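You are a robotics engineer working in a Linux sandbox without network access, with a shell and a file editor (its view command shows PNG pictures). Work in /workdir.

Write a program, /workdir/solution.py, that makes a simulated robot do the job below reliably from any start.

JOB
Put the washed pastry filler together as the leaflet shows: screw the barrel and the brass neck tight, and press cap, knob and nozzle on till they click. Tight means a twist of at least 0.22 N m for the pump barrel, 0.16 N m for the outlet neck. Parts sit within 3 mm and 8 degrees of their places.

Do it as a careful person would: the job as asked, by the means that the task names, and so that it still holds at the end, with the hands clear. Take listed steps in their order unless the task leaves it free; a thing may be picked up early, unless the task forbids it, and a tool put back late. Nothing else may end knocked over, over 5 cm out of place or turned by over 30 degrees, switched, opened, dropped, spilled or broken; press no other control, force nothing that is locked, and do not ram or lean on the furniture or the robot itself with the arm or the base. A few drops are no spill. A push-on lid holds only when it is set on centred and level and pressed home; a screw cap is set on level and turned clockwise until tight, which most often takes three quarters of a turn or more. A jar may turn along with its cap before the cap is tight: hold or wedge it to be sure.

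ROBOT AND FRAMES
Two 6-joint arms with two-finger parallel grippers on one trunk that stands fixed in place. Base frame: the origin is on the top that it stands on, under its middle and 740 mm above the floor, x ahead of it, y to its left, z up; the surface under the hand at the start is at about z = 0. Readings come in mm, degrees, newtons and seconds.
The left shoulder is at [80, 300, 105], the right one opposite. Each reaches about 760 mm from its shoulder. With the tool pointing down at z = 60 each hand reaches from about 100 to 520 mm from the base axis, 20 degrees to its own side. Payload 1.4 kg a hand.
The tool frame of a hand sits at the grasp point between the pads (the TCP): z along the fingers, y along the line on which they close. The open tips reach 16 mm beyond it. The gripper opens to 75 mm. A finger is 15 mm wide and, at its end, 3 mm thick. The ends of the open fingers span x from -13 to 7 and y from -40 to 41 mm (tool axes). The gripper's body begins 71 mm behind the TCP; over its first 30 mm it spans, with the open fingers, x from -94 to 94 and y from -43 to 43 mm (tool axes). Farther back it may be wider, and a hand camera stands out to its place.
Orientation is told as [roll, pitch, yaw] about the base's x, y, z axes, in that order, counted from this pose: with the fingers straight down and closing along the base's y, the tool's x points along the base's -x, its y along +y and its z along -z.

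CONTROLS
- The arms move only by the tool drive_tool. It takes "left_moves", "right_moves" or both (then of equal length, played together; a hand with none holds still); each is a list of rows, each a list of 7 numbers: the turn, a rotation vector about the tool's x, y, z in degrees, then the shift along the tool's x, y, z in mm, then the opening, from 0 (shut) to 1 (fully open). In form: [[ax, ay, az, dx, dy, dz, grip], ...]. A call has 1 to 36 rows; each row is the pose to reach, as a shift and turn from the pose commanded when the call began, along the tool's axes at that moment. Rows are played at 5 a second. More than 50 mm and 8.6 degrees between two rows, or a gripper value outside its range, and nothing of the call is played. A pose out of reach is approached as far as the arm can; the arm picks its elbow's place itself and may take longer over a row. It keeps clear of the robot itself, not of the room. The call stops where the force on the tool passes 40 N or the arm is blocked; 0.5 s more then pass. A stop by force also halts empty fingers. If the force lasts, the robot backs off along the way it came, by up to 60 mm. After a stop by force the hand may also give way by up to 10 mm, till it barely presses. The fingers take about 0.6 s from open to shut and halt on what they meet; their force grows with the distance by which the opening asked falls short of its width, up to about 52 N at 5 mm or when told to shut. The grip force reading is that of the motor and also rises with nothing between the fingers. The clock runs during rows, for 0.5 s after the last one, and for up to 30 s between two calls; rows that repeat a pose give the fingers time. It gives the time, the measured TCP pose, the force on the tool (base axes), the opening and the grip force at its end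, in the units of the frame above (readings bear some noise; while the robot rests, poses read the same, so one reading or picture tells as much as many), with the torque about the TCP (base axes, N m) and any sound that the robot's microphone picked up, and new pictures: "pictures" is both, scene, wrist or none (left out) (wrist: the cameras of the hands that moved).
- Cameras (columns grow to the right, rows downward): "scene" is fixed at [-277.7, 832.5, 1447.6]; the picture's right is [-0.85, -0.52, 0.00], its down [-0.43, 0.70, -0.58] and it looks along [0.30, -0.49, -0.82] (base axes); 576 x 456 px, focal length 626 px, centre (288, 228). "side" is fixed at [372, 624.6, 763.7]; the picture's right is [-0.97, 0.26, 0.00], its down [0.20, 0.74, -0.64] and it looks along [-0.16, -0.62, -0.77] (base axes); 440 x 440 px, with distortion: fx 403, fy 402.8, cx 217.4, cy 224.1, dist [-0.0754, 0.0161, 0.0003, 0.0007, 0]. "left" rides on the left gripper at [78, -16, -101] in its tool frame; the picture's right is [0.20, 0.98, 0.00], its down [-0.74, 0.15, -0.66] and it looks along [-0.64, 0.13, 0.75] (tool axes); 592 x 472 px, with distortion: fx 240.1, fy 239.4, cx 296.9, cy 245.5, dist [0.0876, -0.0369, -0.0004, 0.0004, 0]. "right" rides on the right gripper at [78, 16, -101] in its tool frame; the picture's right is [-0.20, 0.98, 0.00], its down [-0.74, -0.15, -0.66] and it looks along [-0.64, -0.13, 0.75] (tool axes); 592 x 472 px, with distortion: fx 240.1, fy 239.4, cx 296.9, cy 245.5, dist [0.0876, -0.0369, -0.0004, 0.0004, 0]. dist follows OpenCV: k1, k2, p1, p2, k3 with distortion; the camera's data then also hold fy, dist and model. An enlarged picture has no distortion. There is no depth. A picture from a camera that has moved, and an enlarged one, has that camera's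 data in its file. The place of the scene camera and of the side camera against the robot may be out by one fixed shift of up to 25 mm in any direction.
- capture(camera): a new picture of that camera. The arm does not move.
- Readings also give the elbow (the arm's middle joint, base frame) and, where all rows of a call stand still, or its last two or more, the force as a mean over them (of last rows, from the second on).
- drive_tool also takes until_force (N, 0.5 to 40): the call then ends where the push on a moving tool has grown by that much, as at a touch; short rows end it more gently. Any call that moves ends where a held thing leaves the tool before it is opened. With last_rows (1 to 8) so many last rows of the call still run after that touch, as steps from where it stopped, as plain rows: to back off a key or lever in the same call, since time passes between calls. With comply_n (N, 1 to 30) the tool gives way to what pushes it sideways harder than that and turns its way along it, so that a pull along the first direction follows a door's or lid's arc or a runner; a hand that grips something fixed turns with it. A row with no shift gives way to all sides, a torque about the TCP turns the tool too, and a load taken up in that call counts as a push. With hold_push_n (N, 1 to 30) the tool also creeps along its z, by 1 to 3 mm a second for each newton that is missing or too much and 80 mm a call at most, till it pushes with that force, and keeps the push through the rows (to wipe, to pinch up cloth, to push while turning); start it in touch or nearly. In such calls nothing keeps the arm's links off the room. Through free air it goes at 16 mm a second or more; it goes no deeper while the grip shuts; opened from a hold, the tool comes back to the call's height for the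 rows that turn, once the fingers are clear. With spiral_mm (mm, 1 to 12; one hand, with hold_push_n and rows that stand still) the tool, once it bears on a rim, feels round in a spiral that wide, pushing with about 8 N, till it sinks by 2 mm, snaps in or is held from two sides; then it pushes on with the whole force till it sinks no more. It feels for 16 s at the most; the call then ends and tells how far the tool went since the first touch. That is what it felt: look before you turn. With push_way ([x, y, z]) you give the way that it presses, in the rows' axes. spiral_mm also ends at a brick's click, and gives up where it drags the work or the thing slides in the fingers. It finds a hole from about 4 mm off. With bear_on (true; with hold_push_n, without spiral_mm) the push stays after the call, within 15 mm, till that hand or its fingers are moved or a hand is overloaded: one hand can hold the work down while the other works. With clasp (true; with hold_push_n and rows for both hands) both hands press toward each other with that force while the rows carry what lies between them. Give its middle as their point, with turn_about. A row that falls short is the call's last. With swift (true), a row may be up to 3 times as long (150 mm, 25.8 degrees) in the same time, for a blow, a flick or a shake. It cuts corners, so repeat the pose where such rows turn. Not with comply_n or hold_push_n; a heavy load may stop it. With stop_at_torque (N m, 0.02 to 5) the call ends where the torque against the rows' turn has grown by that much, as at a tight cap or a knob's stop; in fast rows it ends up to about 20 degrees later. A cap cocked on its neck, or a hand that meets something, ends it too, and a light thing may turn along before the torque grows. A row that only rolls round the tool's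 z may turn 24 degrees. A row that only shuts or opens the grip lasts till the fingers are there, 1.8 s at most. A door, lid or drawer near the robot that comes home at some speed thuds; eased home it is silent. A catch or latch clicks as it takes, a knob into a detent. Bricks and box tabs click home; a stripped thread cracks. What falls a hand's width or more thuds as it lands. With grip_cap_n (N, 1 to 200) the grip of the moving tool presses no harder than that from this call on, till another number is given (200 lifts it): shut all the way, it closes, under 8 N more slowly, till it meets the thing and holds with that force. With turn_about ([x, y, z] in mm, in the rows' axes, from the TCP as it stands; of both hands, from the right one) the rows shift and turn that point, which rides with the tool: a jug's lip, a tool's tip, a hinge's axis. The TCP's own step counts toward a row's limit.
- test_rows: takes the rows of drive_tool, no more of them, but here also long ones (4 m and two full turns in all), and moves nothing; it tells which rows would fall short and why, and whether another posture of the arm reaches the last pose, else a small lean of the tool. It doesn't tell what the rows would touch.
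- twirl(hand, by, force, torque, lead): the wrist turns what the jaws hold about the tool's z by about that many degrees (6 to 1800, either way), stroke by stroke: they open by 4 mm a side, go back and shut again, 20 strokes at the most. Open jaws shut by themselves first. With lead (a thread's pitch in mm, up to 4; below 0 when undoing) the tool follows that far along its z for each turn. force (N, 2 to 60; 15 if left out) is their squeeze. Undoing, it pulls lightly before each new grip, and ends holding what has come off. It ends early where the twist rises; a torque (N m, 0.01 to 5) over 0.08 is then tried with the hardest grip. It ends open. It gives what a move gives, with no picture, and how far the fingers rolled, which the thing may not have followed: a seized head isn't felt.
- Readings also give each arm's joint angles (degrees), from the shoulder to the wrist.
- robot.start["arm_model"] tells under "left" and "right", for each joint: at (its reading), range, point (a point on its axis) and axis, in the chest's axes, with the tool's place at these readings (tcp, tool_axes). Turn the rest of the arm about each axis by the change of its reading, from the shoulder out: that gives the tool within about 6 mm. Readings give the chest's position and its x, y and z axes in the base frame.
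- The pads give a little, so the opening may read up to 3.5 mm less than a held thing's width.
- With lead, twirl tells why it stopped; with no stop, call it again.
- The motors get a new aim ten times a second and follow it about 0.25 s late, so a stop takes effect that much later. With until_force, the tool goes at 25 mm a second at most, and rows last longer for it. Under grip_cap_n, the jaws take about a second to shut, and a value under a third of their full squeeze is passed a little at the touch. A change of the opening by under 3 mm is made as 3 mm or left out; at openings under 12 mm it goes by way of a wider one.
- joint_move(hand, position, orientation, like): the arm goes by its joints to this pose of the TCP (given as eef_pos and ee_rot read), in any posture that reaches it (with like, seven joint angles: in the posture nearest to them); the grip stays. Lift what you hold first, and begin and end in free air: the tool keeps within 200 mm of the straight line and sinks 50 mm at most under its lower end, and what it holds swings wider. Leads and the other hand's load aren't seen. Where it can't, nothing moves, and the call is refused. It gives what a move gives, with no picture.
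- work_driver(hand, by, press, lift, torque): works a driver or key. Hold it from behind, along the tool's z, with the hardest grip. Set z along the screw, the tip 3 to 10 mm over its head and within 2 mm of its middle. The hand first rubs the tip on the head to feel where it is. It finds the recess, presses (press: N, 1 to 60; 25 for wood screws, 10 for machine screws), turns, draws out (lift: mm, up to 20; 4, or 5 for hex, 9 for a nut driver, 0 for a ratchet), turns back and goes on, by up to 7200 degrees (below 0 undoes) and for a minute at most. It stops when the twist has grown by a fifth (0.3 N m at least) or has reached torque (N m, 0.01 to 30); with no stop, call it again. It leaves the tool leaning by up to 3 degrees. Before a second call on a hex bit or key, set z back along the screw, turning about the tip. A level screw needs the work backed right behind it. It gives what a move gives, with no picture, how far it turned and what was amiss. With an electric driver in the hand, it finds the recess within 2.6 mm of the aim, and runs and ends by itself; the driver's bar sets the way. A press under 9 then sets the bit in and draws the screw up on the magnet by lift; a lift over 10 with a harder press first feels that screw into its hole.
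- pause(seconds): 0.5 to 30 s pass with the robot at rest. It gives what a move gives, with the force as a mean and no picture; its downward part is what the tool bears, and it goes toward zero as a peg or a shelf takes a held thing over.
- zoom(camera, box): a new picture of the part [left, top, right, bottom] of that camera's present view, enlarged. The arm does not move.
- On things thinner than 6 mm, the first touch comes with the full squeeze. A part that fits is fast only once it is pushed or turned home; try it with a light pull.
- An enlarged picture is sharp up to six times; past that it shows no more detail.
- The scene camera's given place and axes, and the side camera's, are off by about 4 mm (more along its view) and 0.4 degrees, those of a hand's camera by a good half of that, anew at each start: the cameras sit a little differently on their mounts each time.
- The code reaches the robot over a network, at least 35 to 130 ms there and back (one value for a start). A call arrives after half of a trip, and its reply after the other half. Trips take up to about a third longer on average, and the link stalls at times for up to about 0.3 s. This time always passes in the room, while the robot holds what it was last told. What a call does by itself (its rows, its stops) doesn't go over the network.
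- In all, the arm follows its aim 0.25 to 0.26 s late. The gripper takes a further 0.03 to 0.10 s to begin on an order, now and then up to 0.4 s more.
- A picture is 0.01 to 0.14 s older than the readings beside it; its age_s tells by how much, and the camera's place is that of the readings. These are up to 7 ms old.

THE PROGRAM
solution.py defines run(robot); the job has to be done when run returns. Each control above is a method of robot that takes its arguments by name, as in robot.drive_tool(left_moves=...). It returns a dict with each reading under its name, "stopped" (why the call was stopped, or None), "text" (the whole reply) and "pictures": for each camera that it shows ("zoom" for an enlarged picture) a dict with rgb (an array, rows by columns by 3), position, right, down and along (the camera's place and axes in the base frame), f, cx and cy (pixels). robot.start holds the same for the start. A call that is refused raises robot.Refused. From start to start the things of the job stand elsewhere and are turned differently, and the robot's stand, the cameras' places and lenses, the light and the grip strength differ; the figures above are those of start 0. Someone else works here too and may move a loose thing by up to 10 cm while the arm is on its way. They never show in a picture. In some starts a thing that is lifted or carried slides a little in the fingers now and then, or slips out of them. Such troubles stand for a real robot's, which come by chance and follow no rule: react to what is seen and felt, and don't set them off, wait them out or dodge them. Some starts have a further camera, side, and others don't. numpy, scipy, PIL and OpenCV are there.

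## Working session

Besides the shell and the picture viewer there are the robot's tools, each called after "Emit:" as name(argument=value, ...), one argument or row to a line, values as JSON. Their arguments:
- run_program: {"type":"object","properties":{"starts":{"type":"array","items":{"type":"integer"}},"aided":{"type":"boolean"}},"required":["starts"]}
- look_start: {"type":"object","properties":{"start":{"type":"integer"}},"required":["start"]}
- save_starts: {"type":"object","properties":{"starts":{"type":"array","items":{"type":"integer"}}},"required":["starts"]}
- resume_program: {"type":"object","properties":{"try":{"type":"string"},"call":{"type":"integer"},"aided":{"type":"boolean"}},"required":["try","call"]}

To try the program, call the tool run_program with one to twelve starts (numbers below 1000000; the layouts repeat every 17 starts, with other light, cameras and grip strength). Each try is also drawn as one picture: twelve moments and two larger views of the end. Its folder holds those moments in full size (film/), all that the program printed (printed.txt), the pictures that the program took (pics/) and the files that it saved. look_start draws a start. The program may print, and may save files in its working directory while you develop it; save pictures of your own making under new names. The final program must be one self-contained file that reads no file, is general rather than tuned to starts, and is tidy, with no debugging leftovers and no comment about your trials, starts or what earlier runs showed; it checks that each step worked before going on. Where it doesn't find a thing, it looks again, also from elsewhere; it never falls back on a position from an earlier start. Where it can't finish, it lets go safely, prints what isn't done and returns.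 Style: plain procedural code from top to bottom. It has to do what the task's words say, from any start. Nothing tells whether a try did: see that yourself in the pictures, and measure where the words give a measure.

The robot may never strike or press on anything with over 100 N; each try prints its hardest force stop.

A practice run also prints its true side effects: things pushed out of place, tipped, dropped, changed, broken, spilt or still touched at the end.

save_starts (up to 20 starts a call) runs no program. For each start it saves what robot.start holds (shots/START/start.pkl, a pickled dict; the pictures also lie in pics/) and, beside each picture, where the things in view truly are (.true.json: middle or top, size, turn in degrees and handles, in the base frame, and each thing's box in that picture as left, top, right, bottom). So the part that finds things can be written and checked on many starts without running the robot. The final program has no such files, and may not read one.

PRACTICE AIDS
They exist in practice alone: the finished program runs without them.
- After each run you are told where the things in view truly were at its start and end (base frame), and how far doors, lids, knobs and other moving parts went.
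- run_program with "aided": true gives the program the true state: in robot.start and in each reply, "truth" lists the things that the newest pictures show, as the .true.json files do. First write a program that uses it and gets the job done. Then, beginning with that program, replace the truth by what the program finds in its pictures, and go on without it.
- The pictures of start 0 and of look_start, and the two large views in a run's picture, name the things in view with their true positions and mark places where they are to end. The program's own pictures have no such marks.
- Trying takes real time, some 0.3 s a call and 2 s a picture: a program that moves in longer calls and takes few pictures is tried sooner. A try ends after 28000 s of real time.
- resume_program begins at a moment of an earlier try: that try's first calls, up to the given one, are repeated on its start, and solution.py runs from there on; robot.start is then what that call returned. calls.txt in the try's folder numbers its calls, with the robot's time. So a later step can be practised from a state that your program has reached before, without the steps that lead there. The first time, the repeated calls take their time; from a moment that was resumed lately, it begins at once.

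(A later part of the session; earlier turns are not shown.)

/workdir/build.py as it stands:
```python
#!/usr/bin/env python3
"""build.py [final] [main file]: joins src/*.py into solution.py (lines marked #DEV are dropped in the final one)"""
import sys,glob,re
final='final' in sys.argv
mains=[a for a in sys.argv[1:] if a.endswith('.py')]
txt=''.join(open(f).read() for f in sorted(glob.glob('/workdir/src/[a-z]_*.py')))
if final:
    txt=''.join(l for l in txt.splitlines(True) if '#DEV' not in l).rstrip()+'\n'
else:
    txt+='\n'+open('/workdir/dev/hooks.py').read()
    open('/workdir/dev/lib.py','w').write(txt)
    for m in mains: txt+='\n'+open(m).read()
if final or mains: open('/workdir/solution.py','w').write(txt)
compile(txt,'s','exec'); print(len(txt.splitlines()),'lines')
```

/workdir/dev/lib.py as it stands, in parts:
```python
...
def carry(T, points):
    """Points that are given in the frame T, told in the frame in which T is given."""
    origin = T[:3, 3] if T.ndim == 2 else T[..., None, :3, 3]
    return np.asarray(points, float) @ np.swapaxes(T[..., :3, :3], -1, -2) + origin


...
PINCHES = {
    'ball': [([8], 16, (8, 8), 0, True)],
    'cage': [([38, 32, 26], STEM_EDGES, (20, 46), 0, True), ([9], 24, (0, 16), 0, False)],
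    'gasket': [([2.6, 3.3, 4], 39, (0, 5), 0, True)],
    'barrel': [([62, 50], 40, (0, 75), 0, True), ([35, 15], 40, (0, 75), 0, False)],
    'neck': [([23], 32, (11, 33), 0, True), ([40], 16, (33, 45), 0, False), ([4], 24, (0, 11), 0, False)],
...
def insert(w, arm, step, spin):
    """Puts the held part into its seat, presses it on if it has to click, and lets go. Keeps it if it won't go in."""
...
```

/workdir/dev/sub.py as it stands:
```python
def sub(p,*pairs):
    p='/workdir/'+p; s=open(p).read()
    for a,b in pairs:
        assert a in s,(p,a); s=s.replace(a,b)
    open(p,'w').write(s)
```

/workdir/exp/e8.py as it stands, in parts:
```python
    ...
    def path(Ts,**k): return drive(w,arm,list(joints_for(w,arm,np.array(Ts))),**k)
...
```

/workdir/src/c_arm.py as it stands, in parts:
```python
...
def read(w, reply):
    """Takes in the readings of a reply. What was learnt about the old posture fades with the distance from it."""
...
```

```bash
cd /workdir && cat src/i_handle.py src/j_fit.py
```

```text
# ---------------------------------------------------------------- taking and setting down

# Ways in which a part may move between the pads: how far it falls, swings, and spins about its own axis.
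SLIDES = [(0, 0, 0), (6, 0, 0), (12, 0, 0), (18, 0, 0), (25, 0, 0), (4, -15, 0), (4, 15, 0), (8, -35, 0), (8, 35, 0)]
STEM_TWISTS = [(0, 0, -17), (0, 0, 17), (0, 0, 90)]


def slid_pose(w, pic, thing):
    """Where a held part sits if the picture clearly shows that it has moved between the pads; else None."""
    tool, blockers, marks = tool_pose(w, thing.holder), blockers_of(w, pic, thing), []
    for fall, swing, spin in SLIDES + STEM_TWISTS * (thing.kind == 'cage'):
        slid = pose(at=8 * UP - fall * tool[2, :3] * [1, 0, 1]) @ turn(1, swing) @ shift(0, 0, -8)
        T = slid @ thing.T @ turn(2, spin)
        doubt = about_pads(T, [2.5, 0.7, 2.5, 1.5, 5, 1.5])
        found = fit(pic, thing.body, thing.colour, inverse(pic.pose) @ tool @ T, doubt, blockers)
        marks.append((found.match * min(found.share / 0.6, 1), T @ screw(found.step)))
        if marks[0][0] > 0.66:
            return None
    log('  slid?', np.array([mark for mark, _ in marks]))  #DEV
    mark, T = max(marks, key=lambda pair: pair[0])
    return T if mark > max(marks[0][0] + 0.06, 0.3) else None


def look_in_hand(w, arm, target):
    """Looks how the part sits in the fingers, and where the hand is."""
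    thing = arm.load
    pic = look(w, arm, target, thing.body.size + 40)
    T = None if thing.kind == 'ball' else slid_pose(w, pic, thing)
    if T is not None:
        log('SLID', unscrew(T @ inverse(thing.T)))  #DEV
        put(w, thing, T, [1.5, 0.5, 1.5, 1.5, 3, 1.5], holder=arm)
    for spread in ([0.5, 0.1, 0.5, 0.3, 1.5, 0.3], [4, 1, 4, 3, 15, 3]):
        unsettle(w, thing, spread)
        if seen(w, pic, thing):
            break


def still_there(w, arm, thing):
    """Looks whether a thing lies where it is believed to, and takes the hand's bearings on it."""
    pic = look(w, arm, middle_of(w, thing), thing.body.size + 30)
    if seen(w, pic, thing):
        return True
    allow_bending(w, arm, 0.6)
    return seen(w, pic, thing, 0.38)


def come_down(w, arm, thing, G):
    """Brings the open fingers down round a thing by sight. Says whether they got there."""
    there = False
    clear = travel_to(w, arm, raised(thing.T @ G, 45))
    for heights in ((45, 20), (5, 0)) if clear else ():
        there = still_there(w, arm, thing)
        if there:
            clear = all(reach(w, arm, raised(thing.T @ G, z), 1.1 + z / 30, until_force=22) for z in heights)
        if not (there and clear):
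            slide(w, arm, raised(thing.T @ G, 45))
            break
    if not clear:
        # A grip that was blocked counts twice as tried.
        thing.tried.append(thing.tried[-1])
    return there and clear


def straighten(w, arm, step):
    """Sets a held part upright that has caught askew in its seat, so that it doesn't bind as it is lifted."""
    T = place_of(w, arm.load)
    if off_seat(w, arm.load, step) < 15 and T[2, 2] > 0.8 and T[2, 3] > step.home:
        upright = screw([0, 0, 0, *np.degrees(np.cross(T[:3, 2], UP))]) @ T
        log('  straighten', T[:3, 3], T[:3, 2])  #DEV
        goal = pose(upright[:3, :3], seat_pose(w, step, T[2, 3] + 5)[:3, 3])
        reach(w, arm, goal @ inverse(arm.load.T), 1.5, 2)


def pick(w, thing, plan, step):
    """Takes a thing and lifts it. Says whether it is in the hand."""
    arm, G, width = plan.arm, plan.G, plan.width
    take_turn(w, arm)
    set_fingers(w, arm, plan.opening)
    if not come_down(w, arm, thing, G):
        return False
    off = unscrew(inverse(thing.T @ G) @ tool_pose(w, arm))
    log('  close', thing.name, off)  #DEV
    set_fingers(w, arm, 0, step.squeeze)
    by_stem = thing.kind == 'cage' and width == STEM_EDGES
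    if by_stem:
        # The flat stem turns between the fingers until they hold its faces or its edges.
        width, spin = (STEM_FACES, 0) if arm.gap < 7 else (STEM_EDGES, 90)
        G = turn(2, spin - np.degrees(np.arctan2(-G[0, 1], G[1, 1]))) @ G
    log('  gap', arm.gap, width)  #DEV
    if holds(arm, width):
        put(w, thing, inverse(G @ screw(off * [1, 0, 1, 0, 1, 0])), [2, 0.5, 2, 2, 5, 2], holder=arm)
        arm.load, arm.width, arm.pinch, thing.seen_from = thing, width, G[2, 3], []
        arm.empty = 0.4 * (STEM_FACES if by_stem else width)
        straighten(w, arm, step)
    else:
        set_fingers(w, arm, plan.opening)
    slide(w, arm, raised(tool_pose(w, arm), 45))
    allow_bending(w, arm)
    if arm.load:
        look_in_hand(w, arm, middle_of(w, thing))
    return bool(arm.load)


def draw_back(w, arm, spare, height):
    """Opens the fingers by so much more than what they held, and draws the hand up."""
    open_fingers(w, arm, arm.width + spare)
    allow_bending(w, arm)
    slide(w, arm, raised(tool_pose(w, arm), height))


def let_go(w, arm, spare, height):
    put(w, arm.load, place_of(w, arm.load), [1.5, 1.5, 2, 4, 4, 4])
    arm.load = None
    draw_back(w, arm, spare, height)


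def lower(w, arm, goal):
    """Takes the tool straight over or under the goal, until the held part rests on the ground, and lets go."""
    points = carry(goal @ arm.load.T, arm.load.body.skin)
    tips = carry(goal, [(x, y * arm.gap / 2, 16) for x in (-4.4, 7) for y in (-1, 1)])
    depth = min(points[:, 2].min(), tips[:, 2].min() - 1) - ground_at(w, points.mean(0))
    reach(w, arm, shift(0, 0, 8 - depth) @ goal, until_force=22)
    slide(w, arm, shift(0, 0, -1 - depth) @ goal, step=3, until_force=15)
    let_go(w, arm, 14, 45)


def set_down(w, arm, rests):
    """Stands or lays the held part at the best of these rests. Says whether it could reach one."""
    thing, G = arm.load, inverse(arm.load.T)
    costs = [rest_costs(w, arm, rest, G[None], np.array([arm.width]), 2.5)[:, 0] + rest.value for rest in rests]
    for i in np.argsort([cost.min() for cost in costs])[:4]:
        slant, spin = cheapest(costs[i])
        T = shift(0, 0, abs(SLANTS[slant]) / 6) @ rests[i].T @ turn(2, rests[i].spins[spin])
        lean = turn(1, SLANTS[slant])
        log('  set down', T[:3, 3], SLANTS[slant], costs[i].min())  #DEV
        if np.isfinite(costs[i].min()) and travel_to(w, arm, shift(0, 0, 45) @ T @ G @ lean):
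            look_in_hand(w, arm, middle_of(w, thing))
            lower(w, arm, T @ inverse(thing.T) @ lean)
            thing.T = T
            return True
    return False


def put_back(w, arm, T):
    """Sets the held part on a free spot, upright or tilted as it lay at T; failing that, at T or where it is."""
    thing = arm.load
    turns = [np.eye(4), *(turn(2, np.arange(0, 360, 45)) @ pose(T[:3, :3]))]
    rests = [Bag(T=at_rest(w, thing.body, spot, rot), spins=SPINS, value=0)
             for spot, rot in product(free_spots(w, thing, 6), turns)]
    if not set_down(w, arm, rests):
        goal = T @ inverse(thing.T)
        lower(w, arm, goal if travel_to(w, arm, shift(0, 0, 45) @ goal) else tool_pose(w, arm))


# ---------------------------------------------------------------- fitting

# The twist in N m that counts as tight: the 0.22 that is asked at most, and room for friction in the reading.
FIRM_TWIST = 0.6


def push(w, arm, tool, force):
    """Lets the pads, held up at a pose of the tool, push straight down with a force."""
    q = joints_for(w, arm, tool)
    frames = chain(q + joint_errors(w, arm, q))
    at, down = carry(frames[-1], 6 * UP), -force * foot_pose(w, arm)[2, :3]
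    torques = [sign * np.cross(at - frame[:3, 3], down) @ frame[:3, axis] / 1000
               for frame, (axis, sign) in zip(frames, JOINT_AXES)]
    give = (GIVE + np.maximum(w.x[arm.slots][SAG], 0)) * torques
    return drive(w, arm, [np.clip(goal + give, LOW, HIGH) for goal in in_reach(w, arm, [tool])], rest=2)


def press(w, arm, tool):
    """Pushes the gripped part down harder and harder until it clicks, and eases off."""
    clicks = w.clicks
    for force in (10, 18, 25, 32, 38):
        stopped = push(w, arm, tool, force)['stopped']
        log('  press', force, arm.force, tool_pose(w, arm)[:3, 3] - tool[:3, 3])  #DEV
        if w.clicks > clicks or stopped or arm.force[2] > 30:
            break
    push(w, arm, tool, 0)


def holding(w, arm, step, spin, height):
    """The pose of the tool that puts the held part in line with its seat, with its lower end at this height."""
    return seat_pose(w, step, height) @ turn(2, spin) @ inverse(arm.load.T)


def bring(w, arm, step):
    """Carries the held part over its seat. Returns the spin at which it is to go in, or None."""
    thing = arm.load
    costs = seat_costs(w, arm, thing, step, inverse(thing.T)[None], np.array([arm.width]), FINE_SPINS, 2.5)[0]
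    for i in np.argsort(costs)[:24:6]:
        if np.isfinite(costs[i]) and travel_to(w, arm, holding(w, arm, step, FINE_SPINS[i], hovers(step)[0])):
            return FINE_SPINS[i]
    return None


def line_up(w, arm, step, spin, heights):
    """Brings the held part just over its seat by sight."""
    for height in heights:
        reach(w, arm, holding(w, arm, step, spin, height), 1.5, until_force=22)
        look_in_hand(w, arm, seat_pose(w, step, step.entry)[:3, 3])
        log('  over seat', unscrew(inverse(seat_pose(w, step, height) @ turn(2, spin)) @ place_of(w, arm.load)))  #DEV
        if height > heights[-1] and off_seat(w, arm.load, step) > 2:
            reach(w, arm, holding(w, arm, step, spin, height), 1.2, until_force=22)
    reach(w, arm, holding(w, arm, step, spin, step.entry + 2), 0.7)


def guide(w, arm, tool, offsets, **options):
    """Leads the tool through these offsets from a pose."""
    drive(w, arm, in_reach(w, arm, pose(at=offsets) @ tool), **options)


def past_rim(w, arm, step):
    """Looks whether the held part has passed the rim of its seat, allowing for an arm that is held up by it."""
    forget_play(w, arm, 0.45)
    look_in_hand(w, arm, seat_pose(w, step, step.entry)[:3, 3])
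    depth = step.entry - place_of(w, arm.load)[2, 3]
    log('  depth', depth, arm.force, w.x[arm.slots][PLAY])  #DEV
    forget_play(w, arm)
    # The nozzle has only a short way to go before it needs pressing.
    return depth > (1.9 if step.name == 'nozzle' else 2.7)


def feel_in(w, arm, step, spin):
    """Lowers the held part past the rim of its seat; if it catches, pushes it, then circles. Says whether it is in."""
    rim, down = holding(w, arm, step, spin, step.entry), np.outer(np.linspace(0, -7, 5), UP)
    guide(w, arm, rim, down)
    if past_rim(w, arm, step):
        return True
    push(w, arm, shift(0, 0, -3) @ rim, 9)
    if past_rim(w, arm, step):
        return True
    radii = np.r_[0, np.linspace(1, 4, 20), 2, 0]
    spiral = [(r * np.cos(1.05 * i), r * np.sin(1.05 * i), -2.3) for i, r in enumerate(radii)]
    guide(w, arm, rim, np.r_[spiral, down[2:]])
    return past_rim(w, arm, step)


def enter(w, arm, step, spin):
    """Lines the held part up and lowers it into its seat, in a few goes. Says whether it went in."""
    for heights, bending in ((hovers(step), 0.25), (hovers(step)[-1:], 0.5)) * 2:
        allow_bending(w, arm, bending)
        line_up(w, arm, step, spin, heights)
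        checkpoint(w, step, 'held %d' % spin)  #DEV
        slid_to_tips = inverse(arm.load.T)[2, 3] > arm.pinch + 18
        if slid_to_tips or w.base_missed > 1:
            break
        if step.release >= step.entry or feel_in(w, arm, step, spin):
            way = np.r_[np.arange(0, step.entry - 8 - step.release, 4)[:0:-1], 0]
            guide(w, arm, holding(w, arm, step, spin, step.release), np.outer(way, UP), until_force=16)
            log('  down', place_of(w, arm.load)[2, 3], arm.force)  #DEV
            if place_of(w, arm.load)[2, 3] < step.release + 14:
                return True
    return False


def take_as_seated(w, thing, step, spin=0):
    """Believes a part to be in its seat, until that is checked."""
    height = step.release if step.finish == 'screw' and not thing.fast else step.home
    spread = [1.5, 1.5, 3, 10, 10, 5] if step.finish == 'sweep' else [0.5, 0.5, 2.5, 1, 1, 5]
    put(w, thing, inverse(w.base.T) @ seat_pose(w, step, height) @ turn(2, spin), spread, fitted=True)


def insert(w, arm, step, spin):
    """Puts the held part into its seat, presses it on if it has to click, and lets go. Keeps it if it won't go in."""
    thing, clicks, stages = arm.load, w.clicks, [step]
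    if step.name == 'cap':
        # It has to find the rod first, and then the rim of the barrel.
        stages = [Bag(**dict(vars(step), release=136)), Bag(**dict(vars(step), on='barrel', entry=113.5))]
    if not all(enter(w, arm, stage, spin) for stage in stages):
        slide(w, arm, holding(w, arm, step, spin, hovers(step)[0]))
        return
    if step.finish == 'press' and w.clicks == clicks:
        press(w, arm, holding(w, arm, stages[-1], spin, step.release))
    let_go(w, arm, 10, max(25, thing.body.high[2] + 18 - inverse(thing.T)[2, 3]))
    take_as_seated(w, thing, step, spin)
    thing.fast = step.finish == 'press' and w.clicks > clicks


def tighten(w, plan, seat):
    """Turns the part between the open fingers clockwise, stroke by stroke. Says whether it came to bear a firm twist.

    The strokes are quick until the twist grows; the next one goes in small steps and reads the twist at each."""
    arm, snug, tight = plan.arm, False, False

    def postures(angles, height=0):
        return in_reach(w, arm, shift(0, 0, height) @ seat @ turn(2, -angles) @ plan.G)

    for _ in range(2200 // plan.stroke):
        set_fingers(w, arm, 0)
        if not holds(arm, plan.width):
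            set_fingers(w, arm, plan.width + 12)
            break
        if snug:
            angles = np.arange(5, min(plan.stroke, 45) + 1, 5)
            twists = (drive(w, arm, [q])[arm.name + '_ft_torque'][2] for q in postures(angles, -1.5))
            tight, snug = any(twist > FIRM_TWIST for twist in twists), False
        else:
            angles = np.arange(7.5, plan.stroke + 1, 7.5)
            snug = bool(drive(w, arm, postures(angles, -1.5), stop_at_torque=0.1)['stopped'])
        log('  turn', snug, tight, arm.gap, arm.force, np.array(DEV.last[arm.name + '_ft_torque']), arm.aim - arm.q)  #DEV
        set_fingers(w, arm, plan.width + 12)
        done = angles[np.argmin([length(q - arm.q) for q in postures(angles)] or 0)]
        drive(w, arm, postures(np.r_[np.arange(done, 0, -7.5), 0]))
        settle(arm)
        if tight:
            break
    return tight


def sweep_rim(w, plan, seat):
    """Closes the fingertips just over the rim from several sides, which tips in a ring that has caught on it."""
    for angle in np.linspace(0, min(plan.stroke, 135), 4):
        for height in (6, 0):
            reach(w, plan.arm, shift(0, 0, height) @ seat @ turn(2, -angle) @ plan.G, 1.2, 2, until_force=22)
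        set_fingers(w, plan.arm, plan.width - 5, 8)
        open_fingers(w, plan.arm, plan.width + 12)
        lift(w, plan.arm, 6)


def make_fast(w, thing, step):
    """Comes from above to a part that is in its seat, and screws, presses or sweeps it home."""
    level = step.entry if step.finish == 'sweep' else step.home
    rise = 56 if step.finish == 'screw' else 40
    plan = plan_stroke(w, thing, seat_pose(w, step, level), rise)
    if not plan:
        return
    arm = plan.arm
    log('stroke', arm.name, angle_between(-plan.G[:3, 2], UP), plan.stroke, plan.G[:3, 3])  #DEV
    take_turn(w, arm)
    set_fingers(w, arm, plan.width + 12)
    if not travel_to(w, arm, seat_pose(w, step, level + rise) @ plan.G):
        return
    for heights in ((rise, 20), (0,)):
        seen(w, look(w, arm, middle_of(w, thing), 70), thing)
        there = all(reach(w, arm, seat_pose(w, step, level + z) @ plan.G, 0.9 + z / 20, until_force=22)
                    for z in heights)
        if not there:
            break
    checkpoint(w, step, 'fast')  #DEV
    seat, thing.fast = seat_pose(w, step, level), there
    if there and step.finish == 'screw':
        thing.fast = tighten(w, plan, seat)
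    elif there and step.finish == 'sweep':
        sweep_rim(w, plan, seat)
    elif there:
        set_fingers(w, arm, 0, step.squeeze)
        press(w, arm, seat @ plan.G)
        set_fingers(w, arm, plan.width + 12)
    lift(w, arm, rise)
    take_as_seated(w, thing, step)


# ---------------------------------------------------------------- checking

# From how far off the upright a part in its seat is looked at; those that lie deep in a hole need steep views.
CHECK_SLANTS = {'ball': (0, 5, 10), 'gasket': (28, 20, 35)}


def ball_shows(w, pic, step):
    """Whether a ball covers the dark bore in the middle of a valve seat."""
    points = grid_round((step.x, 0), 22, 1, 8).reshape(-1, 3)
    radius = length(points[:, :2] - (step.x, 0))
    light = sample(pic.lab, project(pic.lens, carry(inverse(pic.pose) @ w.base.T, points))[0])[:, 0]
    log('  ball', light[radius < 3].mean() / np.median(light[(radius > 5.5) & (radius < 8)]), pic.marks)  #DEV
    return light[radius < 3].mean() > 0.9 * np.median(light[(radius > 5.5) & (radius < 8)])


def askew(w, step):
    """Poses in which a part may have caught on its way into its seat."""
    leans = [np.eye(4), *(turn(2, np.arange(0, 360, 60)) @ turn(1, 15))]
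    return [seat_pose(w, step, height) @ lean for height in np.arange(step.entry + 2, step.home, -10) for lean in leans]


def stands_in_seat(w, thing, step):
    """Whether a part is upright in its seat, though perhaps not yet home."""
    T = place_of(w, thing)
    upright, deep = angle_between(T[:3, 2], UP) < 7, T[2, 3] < min(step.entry - 1, step.home + 12)
    return upright and deep and off_seat(w, thing, step) < 4


def shows_in_seat(w, thing, step):
    """Looks from up to three sides whether a part is in its seat."""
    point = middle_of(w, thing)
    for slant in CHECK_SLANTS.get(thing.kind, (40, 25, 55)):
        for pic in close_looks(w, point, 170, 70, [slant]):
            if thing.kind == 'ball':
                if not w.base_missed and ball_shows(w, pic, step):
                    return True
            elif seen(w, pic, thing, 0.45 if thing.kind == 'gasket' else 0.27) and stands_in_seat(w, thing, step):
                log('  true', place_of(w, thing)[2, 3], TRUE.get(thing.kind), TRUE.get(thing.kind, {}).get('foot_top_z'))  #DEV
                return True
    return False


def is_home(w, thing, step):
    """Checks a part that was put into its seat. If it isn't in there, it counts as loose again."""
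    if shows_in_seat(w, thing, step):
        height = place_of(w, thing)[2, 3]
    elif step.finish == 'sweep' and not thing.fast:
        # It may have caught on the rim, so that gets swept first.
        take_as_seated(w, thing, step)
        return False
    else:
        log('LOOSE')  #DEV
        believed = at_rest(w, thing.body, middle_of(w, thing)) if thing.kind == 'ball' else place_of(w, thing)
        put(w, thing, believed)
        if thing.kind == 'ball' or not examine(w, thing, askew(w, step)):
            thing.T, thing.fast = believed, False
            return False
        if not stands_in_seat(w, thing, step):
            thing.fast = False
            return False
        height = thing.T[2, 3]
        take_as_seated(w, thing, step)
    if step.finish == 'sweep':
        # A gasket that lies flat in its hole can only be on the floor of it.
        return True
    return height < step.home + 3.2 and (thing.fast or step.finish == 'set')


# ---------------------------------------------------------------- the job

def fetch(w, thing, step):
    """Takes a loose part and fits it, or sets it down where it can be taken with a better grip."""
    plan, lay = plan_grip(w, thing, step), thing.T
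    if not plan or not pick(w, thing, plan, step):
        return
    arm = plan.arm
    spin = bring(w, arm, step) if plan.direct else None
    if spin is None:
        set_down(w, arm, plan.rests)
    else:
        insert(w, arm, step, spin)
    if arm.load:
        put_back(w, arm, lay)


def do_step(w, step):
    """Fits one part and checks it, and tries again where something goes amiss. Says whether it is home."""
    thing = w.things[step.name]
    for _ in range(10):
        checkpoint(w, step)  #DEV
        if w.base_missed > 1:
            find_base_again(w)
        try:
            if thing.fitted:
                make_fast(w, thing, step)
            elif not locate(w, thing):
                return False
            elif stands_in_seat(w, thing, step) or (step.finish == 'sweep' and off_seat(w, thing, step) < 6):
                take_as_seated(w, thing, step)
            else:
                fetch(w, thing, step)
        except Slipped as slip:
            print(f'The {thing.kind} slipped out of the fingers; looking for it.')
            log('SLIPPED')  #DEV
            arm = slip.args[0]
            open_fingers(w, arm, arm.width + 10)
            slide(w, arm, raised(tool_pose(w, arm), 30))
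            if off_seat(w, thing, step) < 20:
                take_as_seated(w, thing, step)
        if thing.fitted and is_home(w, thing, step):
            return True
    return False


def stand_clear(w):
    """Sets down what is still held and parks both arms."""
    for arm in w.arms.values():
        if arm.load:
            with suppress(Slipped):
                lift(w, arm, 45)
                put_back(w, arm, at_rest(w, arm.load.body, middle_of(w, arm.load)))
    for arm in w.arms.values():
        take_turn(w, arm)


def run(robot):
    """Does the steps in their order. Where one fails, it looks over the whole table anew and goes on, twice at most."""
    robot = Spy(robot)  #DEV
    w, todo = new_world(robot), list(STEPS)
    for aside in (0, 14, 7):
        try:
            # From the second glance on, the base alone will do.
            if find_fixtures(w, aside) or (aside and w.base.T is not None):
                find_leaflet(w)
                survey(w)
                while todo and do_step(w, todo[0]):
                    log('DONE', todo[0].name)  #DEV
                    todo.pop(0)
        except Exception as trouble:
            print('Broke off:', repr(trouble))
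            import traceback; log('EXCEPTION', traceback.format_exc())  #DEV
        with suppress(robot.Refused):
            stand_clear(w)
        if not todo:
            break
        doubt_all(w)
    log('END', len(todo))  #DEV
    print('Not fitted: ' + ', '.join(step.name for step in todo) if todo else 'The pastry filler is assembled.')
```

```bash
cd /workdir && cat /tmp/c1.py /tmp/c2.py /tmp/c2_patch.py; diff src_bak11/e_room.py src/e_room.py; grep -n "collar\|'cap'" src/b_shapes.py
```

```text
import sys; sys.path.insert(0,'/workdir/dev')
from surv import *
import lib
lib.log=lambda *a:print(*map(fmt,a))
w=restore(None,'/workdir/runs/042_start134/cp/0727.pkl'); th=w.things['collar']; print(th.T[:3,3])
for arm in w.arms.values():
    g=grips_of(arm,th); print(arm.name,arm.foot[:3,3],foot_pose(w,arm)[:3,3],len(g.G),np.unique(g.lean))
    tools=(th.T@turn(2,SPINS))@g.G[:,None]; T=tools.reshape(-1,4,4); q=joints_for(w,arm,T); lean=np.repeat(g.lean,len(SPINS))
    ok=(joint_room(q)>0.5)&(carry(T,HAND_CORNERS)[...,2].min(-1)>-1.5); print(' reachable',ok.sum())
    q=q[ok]; lean=lean[ok]; T=T[ok]; gap=np.full(len(q),61.)
    c=clearance(w,arm,q,gap); s=room_to_itself(q,hand_balls(arm,gap))
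    for i in np.argsort(-c)[:8]: print('  ',lean[i],c[i].round(1),s[i].round(1),q[i].round(),T[i,:3,2].round(2),T[i,:3,1].round(2))
import sys,time; sys.path.insert(0,'/workdir/dev')
from surv import *
import lib
lib.log=lambda *a:None
exec(open('/tmp/c2_patch.py').read())
w=restore(None,'/workdir/runs/042_start134/cp/0727.pkl')
for t in w.things.values():
    if t.name not in ('stand','base'): put(w,t,None)
w.base.T=shift(600,0,0)@turn(2,-90)
for a in w.arms.values(): w.x[a.slots]=0
for spec in sys.argv[1:]:
    kind,tilt,yaw=spec.split(':'); th=w.things[kind]; arms=list(w.arms.values()); g=grips_of(arms[0],th); print(spec,len(g.G)); t0=time.time()
    rows=[]
    for x in range(180,119,-10):
        s='%4d '%x
        for y in range(-400,-199,12):
            T=at_rest(w,th.body,(x,y),turn(2,int(yaw))@turn(1,int(tilt))); put(w,th,T)
            if distance_to(SHAPES['stand'],carry(T,th.body.cloud)).min()<2: s+='#'; continue
            c=min(pick_costs(w,a,th,g,SPINS)[0].min() for a in arms)
            s+='X' if np.isinf(c) else 'o' if c>60 else '.'
        print(s,flush=True)
    put(w,th,None); print('%.0fs'%(time.time()-t0))
60c60,61
<     centres, radii = carry(frames[-1], balls[..., :3]), np.broadcast_to(balls[..., 3], (len(q), balls.shape[-2]))
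---
>     centres, radii = carry(frames[-1], balls[..., :3]), np.tile(balls[..., 3], (len(q) // len(np.atleast_2d(balls[..., 3])), 1))
>     radii[:, -1] = 13
62c63
<     gaps = length(camera - np.clip(camera, 0, 264 * UP)) - radii[:, -1] - 42
---
>     gaps = length(camera - np.clip(camera, 0, 264 * UP)) - radii[:, -1] - 44
89:    'cap': turned([(20.3, 0), (24.5, 0), (24.5, 16), (5.6, 16), (5.6, 10), (20.3, 10)]),
92:    'collar': turned([(12, 0), (27, 0), (27, 13), (24, 13), (24, 4), (12, 4)]),
104:    'collar': ('yellow', [0, 25, 155, 180]),
111:    'cap': ('black', [0, 18, 180]),
```

```bash
cd /workdir && export OMP_NUM_THREADS=1 OPENBLAS_NUM_THREADS=1 && python3 - <<'E'
import sys; sys.path.insert(0,'dev')
from sub import sub
sub('src/e_room.py',("""    centres, radii = carry(frames[-1], balls[..., :3]), np.tile(balls[..., 3], (len(q) // len(np.atleast_2d(balls[..., 3])), 1))
    radii[:, -1] = 13
""","""    centres, radii = carry(frames[-1], balls[..., :3]), balls[..., 3] * np.ones((len(q), 1))
    # The camera itself is smaller than the ball that keeps it off the things.
    radii[:, -1] = 13
"""))
E
python3 build.py >/dev/null; cat > /tmp/c2_patch.py <<'E'
E
(python3 /tmp/c2.py collar:0:0 collar:180:0 > /tmp/c2a.txt &) ; cat > /tmp/c3.py <<'E'
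exec(open('/tmp/c2.py').read().replace("exec(open('/tmp/c2_patch.py').read())","""
PINCHES['collar']=PINCHES['collar'][:1]+[([9],3,(4,13),s*25.5,False) for s in (1,-1)]
"""))
E
python3 /tmp/c3.py collar:0:0 collar:180:0; sleep 5; cat /tmp/c2a.txt; cat src/c_arm.py | sed -n 1,239p
```

```text
collar:0:0 146
 180 .................
 170 .................
 160 .................
 150 .........o.......
 140 .....oXXXXXX.....
 130 ....XXX####XXo...
 120 #################
11s
collar:180:0 146
 180 .................
 170 .................
 160 .................
 150 ......XXXXX......
 140 ....oXXXXXXXX....
 130 ..XXXXX####XXX...
 120 #################
5s
collar:0:0 136
 180 .................
 170 .................
 160 .................
 150 ......XXXXX......
 140 ....oXXXXXXXX....
 130 ..XXXXX####XXX...
 120 #################
7s
collar:180:0 136
 180 .................
 170 .................
 160 .................
 150 ......XXXXX......
 140 ....oXXXXXXXX....
 130 ..XXXXX####XXX...
 120 #################
5s
# ---------------------------------------------------------------- the arms

# The six joints: their limits, axes (which one and which way round), readings at zero, and the links before them.
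LOW = np.array([-140, -88, 2, -88, -88, -118.0])
HIGH = np.array([140, 118, 175, 88, 88, 118.0])
JOINT_AXES = ((2, 1), (1, 1), (1, 1), (1, 1), (0, -1), (2, -1))
JOINT_ZERO = np.array([0, 0, 90, 90, 0, 0.0])
LINKS = (shift(0, 0, 0), shift(20, 0, 41), shift(0, 0, 264), shift(245, 0, 60), shift(0, 0, -74), shift(0, 0, 0))
FLANGE = pose(np.diag([-1, 1, -1]), (-44, 0, -166.3))
# The weights that bend an arm: after which joint, how many kg, and where.
MASSES = ((1, 1.0, (0, 0, 132)), (2, 0.6, (0, 0, 0)), (2, 0.8, (122, 0, 30)),
          (3, 0.8, (0, 0, -37)), (5, 0.7, (0, 0, -76)))
# Degrees by which each joint trails its aim, is loose, and yields to one N m.
LAG = np.array([0.2, 0.25, 0.3, 0.55, 0.6, 0.85])
BACKLASH = np.array([0.11, 0.03, 0, 0.03, 0.1, 0.1])
GIVE = np.array([0.18, 0.14, 0.17, 1.4, 1.5, 6.0])

# The unknowns of an arm, six of each: the joints' offsets, the poses of its foot and of its camera's mount, the joints'
# sag for each N m, their play, which changes with every move, and errors that hold only near one posture.
OFFSET, FOOT, MOUNT, SAG, PLAY, LOCAL = (slice(first, first + 6) for first in range(0, 36, 6))
SPREAD = np.array([1, 1, 2.5, 2.5, 2, 2.5,
                   8, 5, 4, 0.5, 0.5, 0.3,
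                   2.5, 2.5, 2.5, 0.3, 0.3, 0.3,
                   0.01, 0.08, 0.4, 0.5, 0.5, 0.1,
                   0.11, 0.04, 0.04, 0.06, 0.1, 0.1,
                   0.1, 0.12, 0.15, 0.25, 0.2, 0.2])
USUAL_SAG = (0, 0, 0.3, 0.5, 0.3, 0)


def chain(q):
    """The frames of the six joints and of the tool, from the arm's foot."""
    frames, T = [], np.eye(4)
    for i, (axis, sign) in enumerate(JOINT_AXES):
        T = T @ LINKS[i] @ turn(axis, sign * (q[..., i] - JOINT_ZERO[i]))
        frames.append(T)
    return frames + [T @ FLANGE]


def unchain(T):
    """The joint angles that put the tool at T, seen from the arm's foot; not a number where that is too far."""
    T = T @ inverse(FLANGE)
    swing = np.degrees(np.arctan2(T[..., 1, 3], T[..., 0, 3]))
    wrist = turn(2, -swing) @ T
    pitch = np.arctan2(wrist[..., 0, 2], wrist[..., 2, 2])
    out, up = wrist[..., 0, 3] + 74 * np.sin(pitch) - 20, wrist[..., 2, 3] + 74 * np.cos(pitch) - 41
    upper, fore, crook = 264, np.hypot(245, 60), np.degrees(np.arctan2(60, 245))
    with np.errstate(invalid='ignore'):
        bend = np.arccos((out ** 2 + up ** 2 - upper ** 2 - fore ** 2) / (2 * upper * fore))
    shoulder = np.degrees(np.arctan2(out, up) - np.arctan2(fore * np.sin(bend), upper + fore * np.cos(bend)))
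    elbow = np.degrees(bend) + crook
    yaw = np.degrees(np.arcsin(np.clip(wrist[..., 1, 2], -1, 1)))
    roll = -np.degrees(np.arctan2(wrist[..., 1, 0], wrist[..., 1, 1]))
    return np.stack([swing, shoulder, elbow, np.degrees(pitch) + 180 - shoulder - elbow, yaw, roll], -1)


def weight_torques(q):
    """What the arm's own weight puts on each joint, in N m."""
    frames = chain(q)
    out = np.zeros(q.shape)
    for link, mass, at in MASSES:
        centre = frames[link][..., :3, :3] @ np.array(at, float) + frames[link][..., :3, 3]
        for i, (axis, sign) in enumerate(JOINT_AXES[:link + 1]):
            lever, about = centre - frames[i][..., :3, 3], sign * frames[i][..., :3, axis]
            out[..., i] += 0.00981 * mass * (lever[..., 0] * about[..., 1] - lever[..., 1] * about[..., 0])
    return out


def joint_errors(w, arm, q):
    x = w.x[arm.slots]
    return x[OFFSET] + x[SAG] * weight_torques(q) + x[PLAY] - BACKLASH * arm.way + x[LOCAL]


def foot_pose(w, arm):
    return arm.foot @ screw(w.x[arm.slots][FOOT])


def mount_pose(w, arm):
    return arm.mount @ screw(w.x[arm.slots][MOUNT])


def tool_pose(w, arm, q=None):
    """Where the tool truly is when the joints read q."""
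    q = arm.q if q is None else q
    return foot_pose(w, arm) @ chain(q + joint_errors(w, arm, q))[-1]


def camera_pose(w, arm):
    return tool_pose(w, arm) @ mount_pose(w, arm)


def joints_for(w, arm, T):
    """What the joints have to read for the tool to be truly at T."""
    true = unchain(inverse(foot_pose(w, arm)) @ T)
    return true - joint_errors(w, arm, true - joint_errors(w, arm, true))


def joint_room(q):
    """The degrees left before the nearest joint limit or the stretched elbow."""
    room = np.minimum(q - LOW, HIGH - q).min(-1)
    return np.nan_to_num(np.minimum(room, (q[..., 2] - 24) / 2), nan=-99)


def other_arm(w, arm):
    return w.arms['right' if arm.name == 'left' else 'left']


def nearest_arm(w, point):
    return min(w.arms.values(), key=lambda arm: length(arm.foot[:2, 3] - point[:2]))


# ---------------------------------------------------------------- what is known

def read(w, reply):
    """Takes in the readings of a reply. What was learnt about the old posture fades with the distance from it."""
    w.clicks += any(word in str(reply.get('heard')) for word in ('snap', 'click'))
    for arm in w.arms.values():
        rot = Rotation.from_euler('xyz', reply[arm.name + '_ee_rot'], degrees=True).as_matrix() @ FLANGE[:3, :3]
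        q = unchain(inverse(arm.foot) @ pose(rot, reply[arm.name + '_eef_pos']))
        if arm.q is not None and length(q - arm.q) > 0.12:
            keep = np.exp(-np.r_[0.2 + np.abs(q - arm.q) / 0.25, np.full(6, length(q - arm.q) / 80)])
            slots = arm.slots[PLAY.start:]
            w.x[slots] *= keep
            w.P[slots] *= keep[:, None]
            w.P[:, slots] *= keep
            w.P[slots, slots] += (1 - keep ** 2) * SPREAD[PLAY.start:] ** 2
        arm.q, arm.gap = q, reply[arm.name + '_finger_gap']
        arm.force = np.array(reply.get(arm.name + '_mean force', reply[arm.name + '_force']))
    return reply


def lens_of(shot):
    return Bag(focal=np.array([shot['f'], shot.get('fy', shot['f'])]), centre=np.array([shot['cx'], shot['cy']]),
               bend=shot.get('dist', (0, 0)), size=np.array(shot['rgb'].shape[1::-1]))


def new_world(robot):
    """What is known at first. w.x holds the unknowns of both arms and a step for each thing, w.P their covariance."""
    spreads = np.r_[SPREAD, SPREAD, np.zeros(6 * len(NAMES))]
    w = Bag(robot=robot, arms={}, things={}, clicks=0, base_missed=0, x=0 * spreads, P=np.diag(spreads ** 2))
    for i, name in enumerate(NAMES):
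        kind = name.rstrip(' 2')
        w.things[name] = Bag(name=name, kind=kind, body=SHAPES[kind], colour=LOOKS[kind][0],
                             slots=np.arange(6) + 72 + 6 * i, T=None, holder=None, fitted=False, fast=False,
                             tried=[], not_at=[], seen_from=[])
    w.base, w.things['stand'].T = w.things['base'], np.eye(4)
    for i, name in enumerate(HANDS):
        foot = pose(at=np.add(robot.start['arm_model'][name]['point'][0], robot.start['chest position']))
        w.arms[name] = Bag(name=name, foot=foot, slots=np.arange(36) + 36 * i, q=None, way=np.zeros(6),
                           lead=np.zeros(6), grip=1.0, load=None, cast=0)
    read(w, robot.start)
    for arm in w.arms.values():
        shot = robot.start['pictures'][arm.name]
        camera = pose(np.c_[shot['right'], shot['down'], shot['along']], shot['position'])
        arm.mount = screw(unscrew(inverse(arm.foot @ chain(arm.q)[-1]) @ camera))
        arm.lens, arm.aim = lens_of(shot), arm.q
        w.x[arm.slots[SAG]] = USUAL_SAG
    return w


def place_of(w, thing):
    """The pose of a thing in the world. Its own T is told from the hand that holds it, or from the base once fitted."""
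    if thing.holder:
        return tool_pose(w, thing.holder) @ thing.T
    return w.base.T @ thing.T if thing.fitted else thing.T


def middle_of(w, thing):
    return carry(place_of(w, thing), thing.body.middle)


def placed(w):
    """The things whose poses are known."""
    return [thing for thing in w.things.values() if thing.T is not None and not (thing.fitted and w.base.T is None)]


def standing(w):
    """The things whose poses are known and that are not in a hand."""
    return [thing for thing in placed(w) if not thing.holder]


def spread_about(frame, spread):
    """The covariance of a pose that is unsure by so much along and about the axes of a frame on it."""
    return adjoint(frame) @ np.diag(np.square(np.array(spread, float))) @ adjoint(frame).T


def about_middle(body, spread):
    return spread_about(pose(at=body.middle), spread)


def about_pads(T, spread):
    """The same for a thing that is held at T, along and about the tool's axes at the pads."""
    return spread_about(inverse(T) @ shift(0, 0, 8), spread)


def unsettle(w, thing, spread):
    """Adds doubt to the pose of a thing."""
    doubt = about_pads(thing.T, spread) if thing.holder else about_middle(thing.body, spread)
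    w.P[np.ix_(thing.slots, thing.slots)] += doubt


def put(w, thing, T, spread=(0,) * 6, holder=None, fitted=False):
    """Believes a thing to be at T, apart from all that was known before. With None for T, forgets it."""
    thing.T, thing.holder, thing.fitted = T, holder, fitted
    w.P[thing.slots] = w.P[:, thing.slots] = 0
    unsettle(w, thing, spread)


def allow_bending(w, arm, degrees=0.25):
    """Allows for the arm's bending under a load that has changed."""
    w.P[arm.slots[LOCAL], arm.slots[LOCAL]] += degrees ** 2


def forget_play(w, arm, degrees=0):
    """Forgets where the joints are within their play, and takes that to be at least so wide."""
    slots = arm.slots[PLAY]
    w.x[slots] = w.P[slots] = w.P[:, slots] = 0
    w.P[slots, slots] = np.maximum(SPREAD[PLAY], degrees) ** 2


def ground_at(w, xy):
    """The height of the table, or of the board or base that stands on it."""
    heights = np.array([0, 12, 14, 20, 50.0])
    points = np.c_[np.tile(xy[:2], (len(heights), 1)), heights - 1]
    inside = [beyond_faces(solid, carry(inverse(ground.T), points)).max(1) < 0
              for ground in placed(w) if ground.name in GROUNDS for solid in ground.body.solids]
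    return (heights * np.any(inside, 0)).max()


def at_rest(w, body, xy, rot=np.eye(4)):
    """The pose of a shape that is turned by rot and rests on the ground with its middle at xy."""
    T = rot @ pose(at=-body.middle)
    return shift(xy[0], xy[1], ground_at(w, xy) - carry(T, body.cloud)[:, 2].min()) @ T


def before_wall(w, points):
    """How far points are in front of the wall."""
    return WALL - (points - w.base.T[:3, 3]) @ w.base.T[:3, 1]
```

```bash
cd /workdir && export OMP_NUM_THREADS=1 OPENBLAS_NUM_THREADS=1 && cat > /tmp/c4.py <<'E'
exec(open('/tmp/c2.py').read().replace("exec(open('/tmp/c2_patch.py').read())","""
_r=lib.room_to_itself
lib.room_to_itself=lambda q,b:_r(q,b)+float(os.environ['D'])
""").replace("import sys,time","import sys,time,os"))
E
(D=8 python3 /tmp/c4.py collar:0:0 collar:180:0 ball:0:0 knob:0:0 > /tmp/c2a.txt &) ; D=0 python3 /tmp/c4.py ball:0:0 knob:0:0 cap:0:0; D=14 python3 /tmp/c4.py collar:0:0 ; sleep 5; echo D8; cat /tmp/c2a.txt; python3 /tmp/c1.py; cat src/f_move.py
```

```text
ball:0:0 136
 180 .................
 170 .................
 160 .................
 150 .......ooXo......
 140 .....XXXXXXXo....
 130 ...oXXXXXXXXXX...
 120 .oXXXXXXXXXXXXo..
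10s
knob:0:0 142
 180 .................
 170 .................
 160 .................
 150 ........oo.......
 140 .....oXXXXXo.....
 130 ....oXXXXXXXo....
 120 ..oXXXX####XXXX..
17s
cap:0:0 136
 180 .................
 170 .................
 160 .................
 150 ......ooXXX......
 140 ....oXXXXXXXX....
 130 ..XXXXXX##XXXX...
 120 #################
9s
collar:0:0 136
 180 .................
 170 .................
 160 .................
 150 .................
 140 .................
 130 .......####......
 120 #################
8s
D8
collar:0:0 136
 180 .................
 170 .................
 160 .................
 150 .................
 140 .......ooX.......
 130 ......X####X.....
 120 #################
8s
collar:180:0 136
 180 .................
 170 .................
 160 .................
 150 .................
 140 .......ooX.......
 130 ......X####X.....
 120 #################
6s
ball:0:0 136
 180 .................
 170 .................
 160 .................
 150 .................
 140 .......ooX.......
 130 .....oXXXXXX.....
 120 ....XXXXXXXXX....
10s
knob:0:0 142
 180 .................
 170 .................
 160 .................
 150 .................
 140 .......ooo.......
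 130 .....oXXXXXo.....
 120 ...ooXX####Xo....
17s
[ 134.63 -270.8     0.68]
left [ 60.  299.9  64.1] [ 50.22 299.92  64.75] 136 [-165 -150 -143 -136 -129 -122 -114  -90  -66  -58  -51  -44  -37  -30  -20  -10    0   10   20   30   37   44   51   58   66   90  114  122  129  136  143  150  165  180]
 reachable 51
   -51 -26.1 -26.1 [-73.  45.  78.  16.  35.  31.] [-0.39 -0.67 -0.63] [ 0.87 -0.5  -0.01]
   -44 -29.1 -29.1 [-73.  58.  49.  48.  38.  51.] [-0.49 -0.49 -0.72] [ 0.71 -0.71 -0.  ]
   -44 -30.6 -30.6 [-73.  58.  48.  48.  38.  51.] [-0.49 -0.49 -0.72] [ 0.71 -0.71 -0.  ]
   -51 -34.1 -34.1 [-76.  40.  87.   4.  22.  17.] [-0.2  -0.75 -0.63] [ 0.97 -0.26 -0.01]
   -51 -37.1 -37.1 [-79.  38.  92.  -2.   9.   4.] [-0.   -0.78 -0.63] [ 1.    0.   -0.01]
   -44 -38.1 -38.1 [-75.  49.  67.  29.  30.  34.] [-0.35 -0.6  -0.72] [ 0.87 -0.5  -0.01]
   -44 -39.1 -39.1 [-77.  44.  77.  18.  19.  18.] [-0.18 -0.67 -0.72] [ 0.97 -0.26 -0.01]
   -51 -39.1 -39.1 [-83.  38.  92.  -2.  -6.  -8.] [ 0.2  -0.75 -0.63] [ 0.97  0.26 -0.01]
right [  60.  -300.1   64.1] [  48.93 -301.45   64.91] 136 [-165 -150 -143 -136 -129 -122 -114  -90  -66  -58  -51  -44  -37  -30  -20  -10    0   10   20   30   37   44   51   58   66   90  114  122  129  136  143  150  165  180]
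 reachable 410
   30 -6.2 -6.2 [ 16.  10. 134.  68.  -3.  -2.] [-0.49 -0.13 -0.86] [-0.26  0.97  0.  ]
   30 -7.8 -7.1 [ 16.  10. 134.  68.  -3.  -2.] [-0.49 -0.13 -0.86] [-0.26  0.97  0.  ]
   30 -8.6 -4.1 [  7.   9. 135.  67.  -6.   4.] [-0.51 -0.   -0.86] [-0.  1.  0.]
   30 -8.8 -3.1 [  7.   9. 135.  68.  -6.   4.] [-0.51 -0.   -0.86] [-0.  1.  0.]
   30 -9.0 -9.0 [ 33.   9. 135.  68.   3. -13.] [-0.36 -0.35 -0.86] [-0.71  0.71  0.  ]
   30 -9.9 -9.9 [ 33.   9. 136.  67.   3. -13.] [-0.36 -0.35 -0.86] [-0.71  0.71  0.  ]
   30 -10.1 -9.7 [ 24.  10. 134.  68.   0.  -7.] [-0.44 -0.25 -0.86] [-0.5   0.87  0.  ]
   30 -10.6 -10.6 [ -2.   8. 136.  67.  -9.   9.] [-0.49  0.13 -0.86] [ 0.26  0.97 -0.  ]
# ---------------------------------------------------------------- moving

PARK = {'left': np.array([60, -25, 95, 70, 0, 0.0]), 'right': np.array([-60, -25, 95, 70, 0, 0.0])}


class Slipped(Exception):
    """The part has left the fingers of the arm that is passed along."""


def drive(w, arm, goals, grip=None, rest=1, step=40, **options):
    """Leads the joints through the goals, aiming a little ahead to make up for friction. Returns the last reply."""
    arm.grip = arm.grip if grip is None else float(np.clip(grip / 75, 0, 1))
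    before, aims, passed = arm.aim - arm.lead, [arm.aim], [arm.q, *goals[:-1]]
    for goal in goals:
        least, most = np.minimum(arm.lead, -0.55 * LAG), np.maximum(arm.lead, 0.55 * LAG)
        arm.lead = np.clip(arm.lead + 0.3 * (goal - before), least, most)
        aims.append(goal + arm.lead)
        before = goal
    path = np.array(waypoints(arm.aim, aims[1:], step) + aims[-1:] * rest)
    for first in range(0, len(path), 36):
        postures = path[first:first + 36]
        moves = inverse(chain(arm.aim)[-1]) @ chain(postures)[-1]
        rows = [[*np.roll(unscrew(move), 3).tolist(), arm.grip] for move in moves]
        reply = read(w, w.robot.drive_tool(**{arm.name + '_moves': rows}, **options))
        arm.aim = arm.q + arm.lead if reply['stopped'] else postures[-1]
        if reply['stopped']:
            break
    for move in np.diff([*passed, arm.q], axis=0):
        arm.way = np.clip(arm.way + move / 0.14, -1, 1)
    if arm.load and arm.gap < arm.empty:
        put(w, arm.load, at_rest(w, arm.load.body, middle_of(w, arm.load)))
        arm.load = None
        raise Slipped(arm)
    return reply


def in_reach(w, arm, tools):
    """The postures for these poses of the tool, up to the first one that the arm can't take."""
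    return list(takewhile(lambda q: joint_room(q) > -1.5, joints_for(w, arm, np.asarray(tools))))


def settle(arm, gain=0.65):
    """In free air, learns how far the joints trail their aim."""
    lag = arm.aim - arm.q
    excess = lag - np.clip(lag, -1.3 * LAG, 1.3 * LAG)
    arm.aim, arm.lead = arm.aim - excess, arm.lead + gain * (lag - excess - arm.lead)


def slide(w, arm, T, step=10, **options):
    """Moves the tool in a straight line to T, as far as the arm reaches."""
    here = tool_pose(w, arm, arm.aim - arm.lead)
    move = unscrew(inverse(here) @ T)
    count = int(max(length(move[:3]) / step, length(move[3:]) / 5)) + 1
    return drive(w, arm, in_reach(w, arm, [here @ screw(move * (i + 1) / count) for i in range(count)]), **options)


def lift(w, arm, height):
    slide(w, arm, shift(0, 0, height) @ tool_pose(w, arm))


def reach(w, arm, T, within=0.9, tries=4, **options):
    """Slides the tool to T and makes good what it falls short, unless it touches. Says whether it got there."""
    force = arm.force
    for _ in range(tries):
        stopped = slide(w, arm, T, **options)['stopped']
        miss = tool_pose(w, arm)[:3, 3] - T[:3, 3]
        if stopped or length(miss) > 10:
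            return False
        settle(arm)
        log('   reach', miss)  #DEV
        if length(miss * [1, 1, 0.6]) < within or arm.force[2] > force[2] + 12:
            break
    return length(miss) < 2 + within


def travel(w, arm, goal):
    """Takes the arm to a posture through free air, gently if it carries something. Says whether it got there."""
    way = joint_room(goal) > -1.5 and (route(w, arm, goal, 20) or route(w, arm, goal, 6))
    if not way:
        log('no route', arm.q, goal)  #DEV
        return False
    stopped = drive(w, arm, way, step=14 if arm.load else 40)['stopped']
    settle(arm, 1)
    return not stopped and length(arm.q - goal) < 8


def travel_to(w, arm, T):
    return travel(w, arm, joints_for(w, arm, T))


def parked(arm):
    return length(arm.q - PARK[arm.name]) <= 10


def park(w, arm):
    if not parked(arm) and not travel(w, arm, PARK[arm.name]):
        drive(w, arm, [arm.q - [0, 20, 0, 0, 0, 0], PARK[arm.name]])


def take_turn(w, arm):
    """Parks the other arm, so that this one has the table to itself."""
    park(w, other_arm(w, arm))


def set_fingers(w, arm, gap, squeeze=200):
    drive(w, arm, [], grip=gap, rest=3, grip_cap_n=squeeze)


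def open_fingers(w, arm, gap):
    """Opens the fingers. Tips that are wedged in a hole are drawn out first, so that they lift nothing along."""
    set_fingers(w, arm, gap)
    if arm.gap < gap - 5:
        log('WEDGED', arm.gap)  #DEV
        set_fingers(w, arm, arm.gap - 3, 5)
        lift(w, arm, 7)
        set_fingers(w, arm, gap)


def holds(arm, width):
    """Whether the shut fingers have something of this width between them."""
    return max(width - 6, 0.4 * width) < arm.gap < width + 3
```

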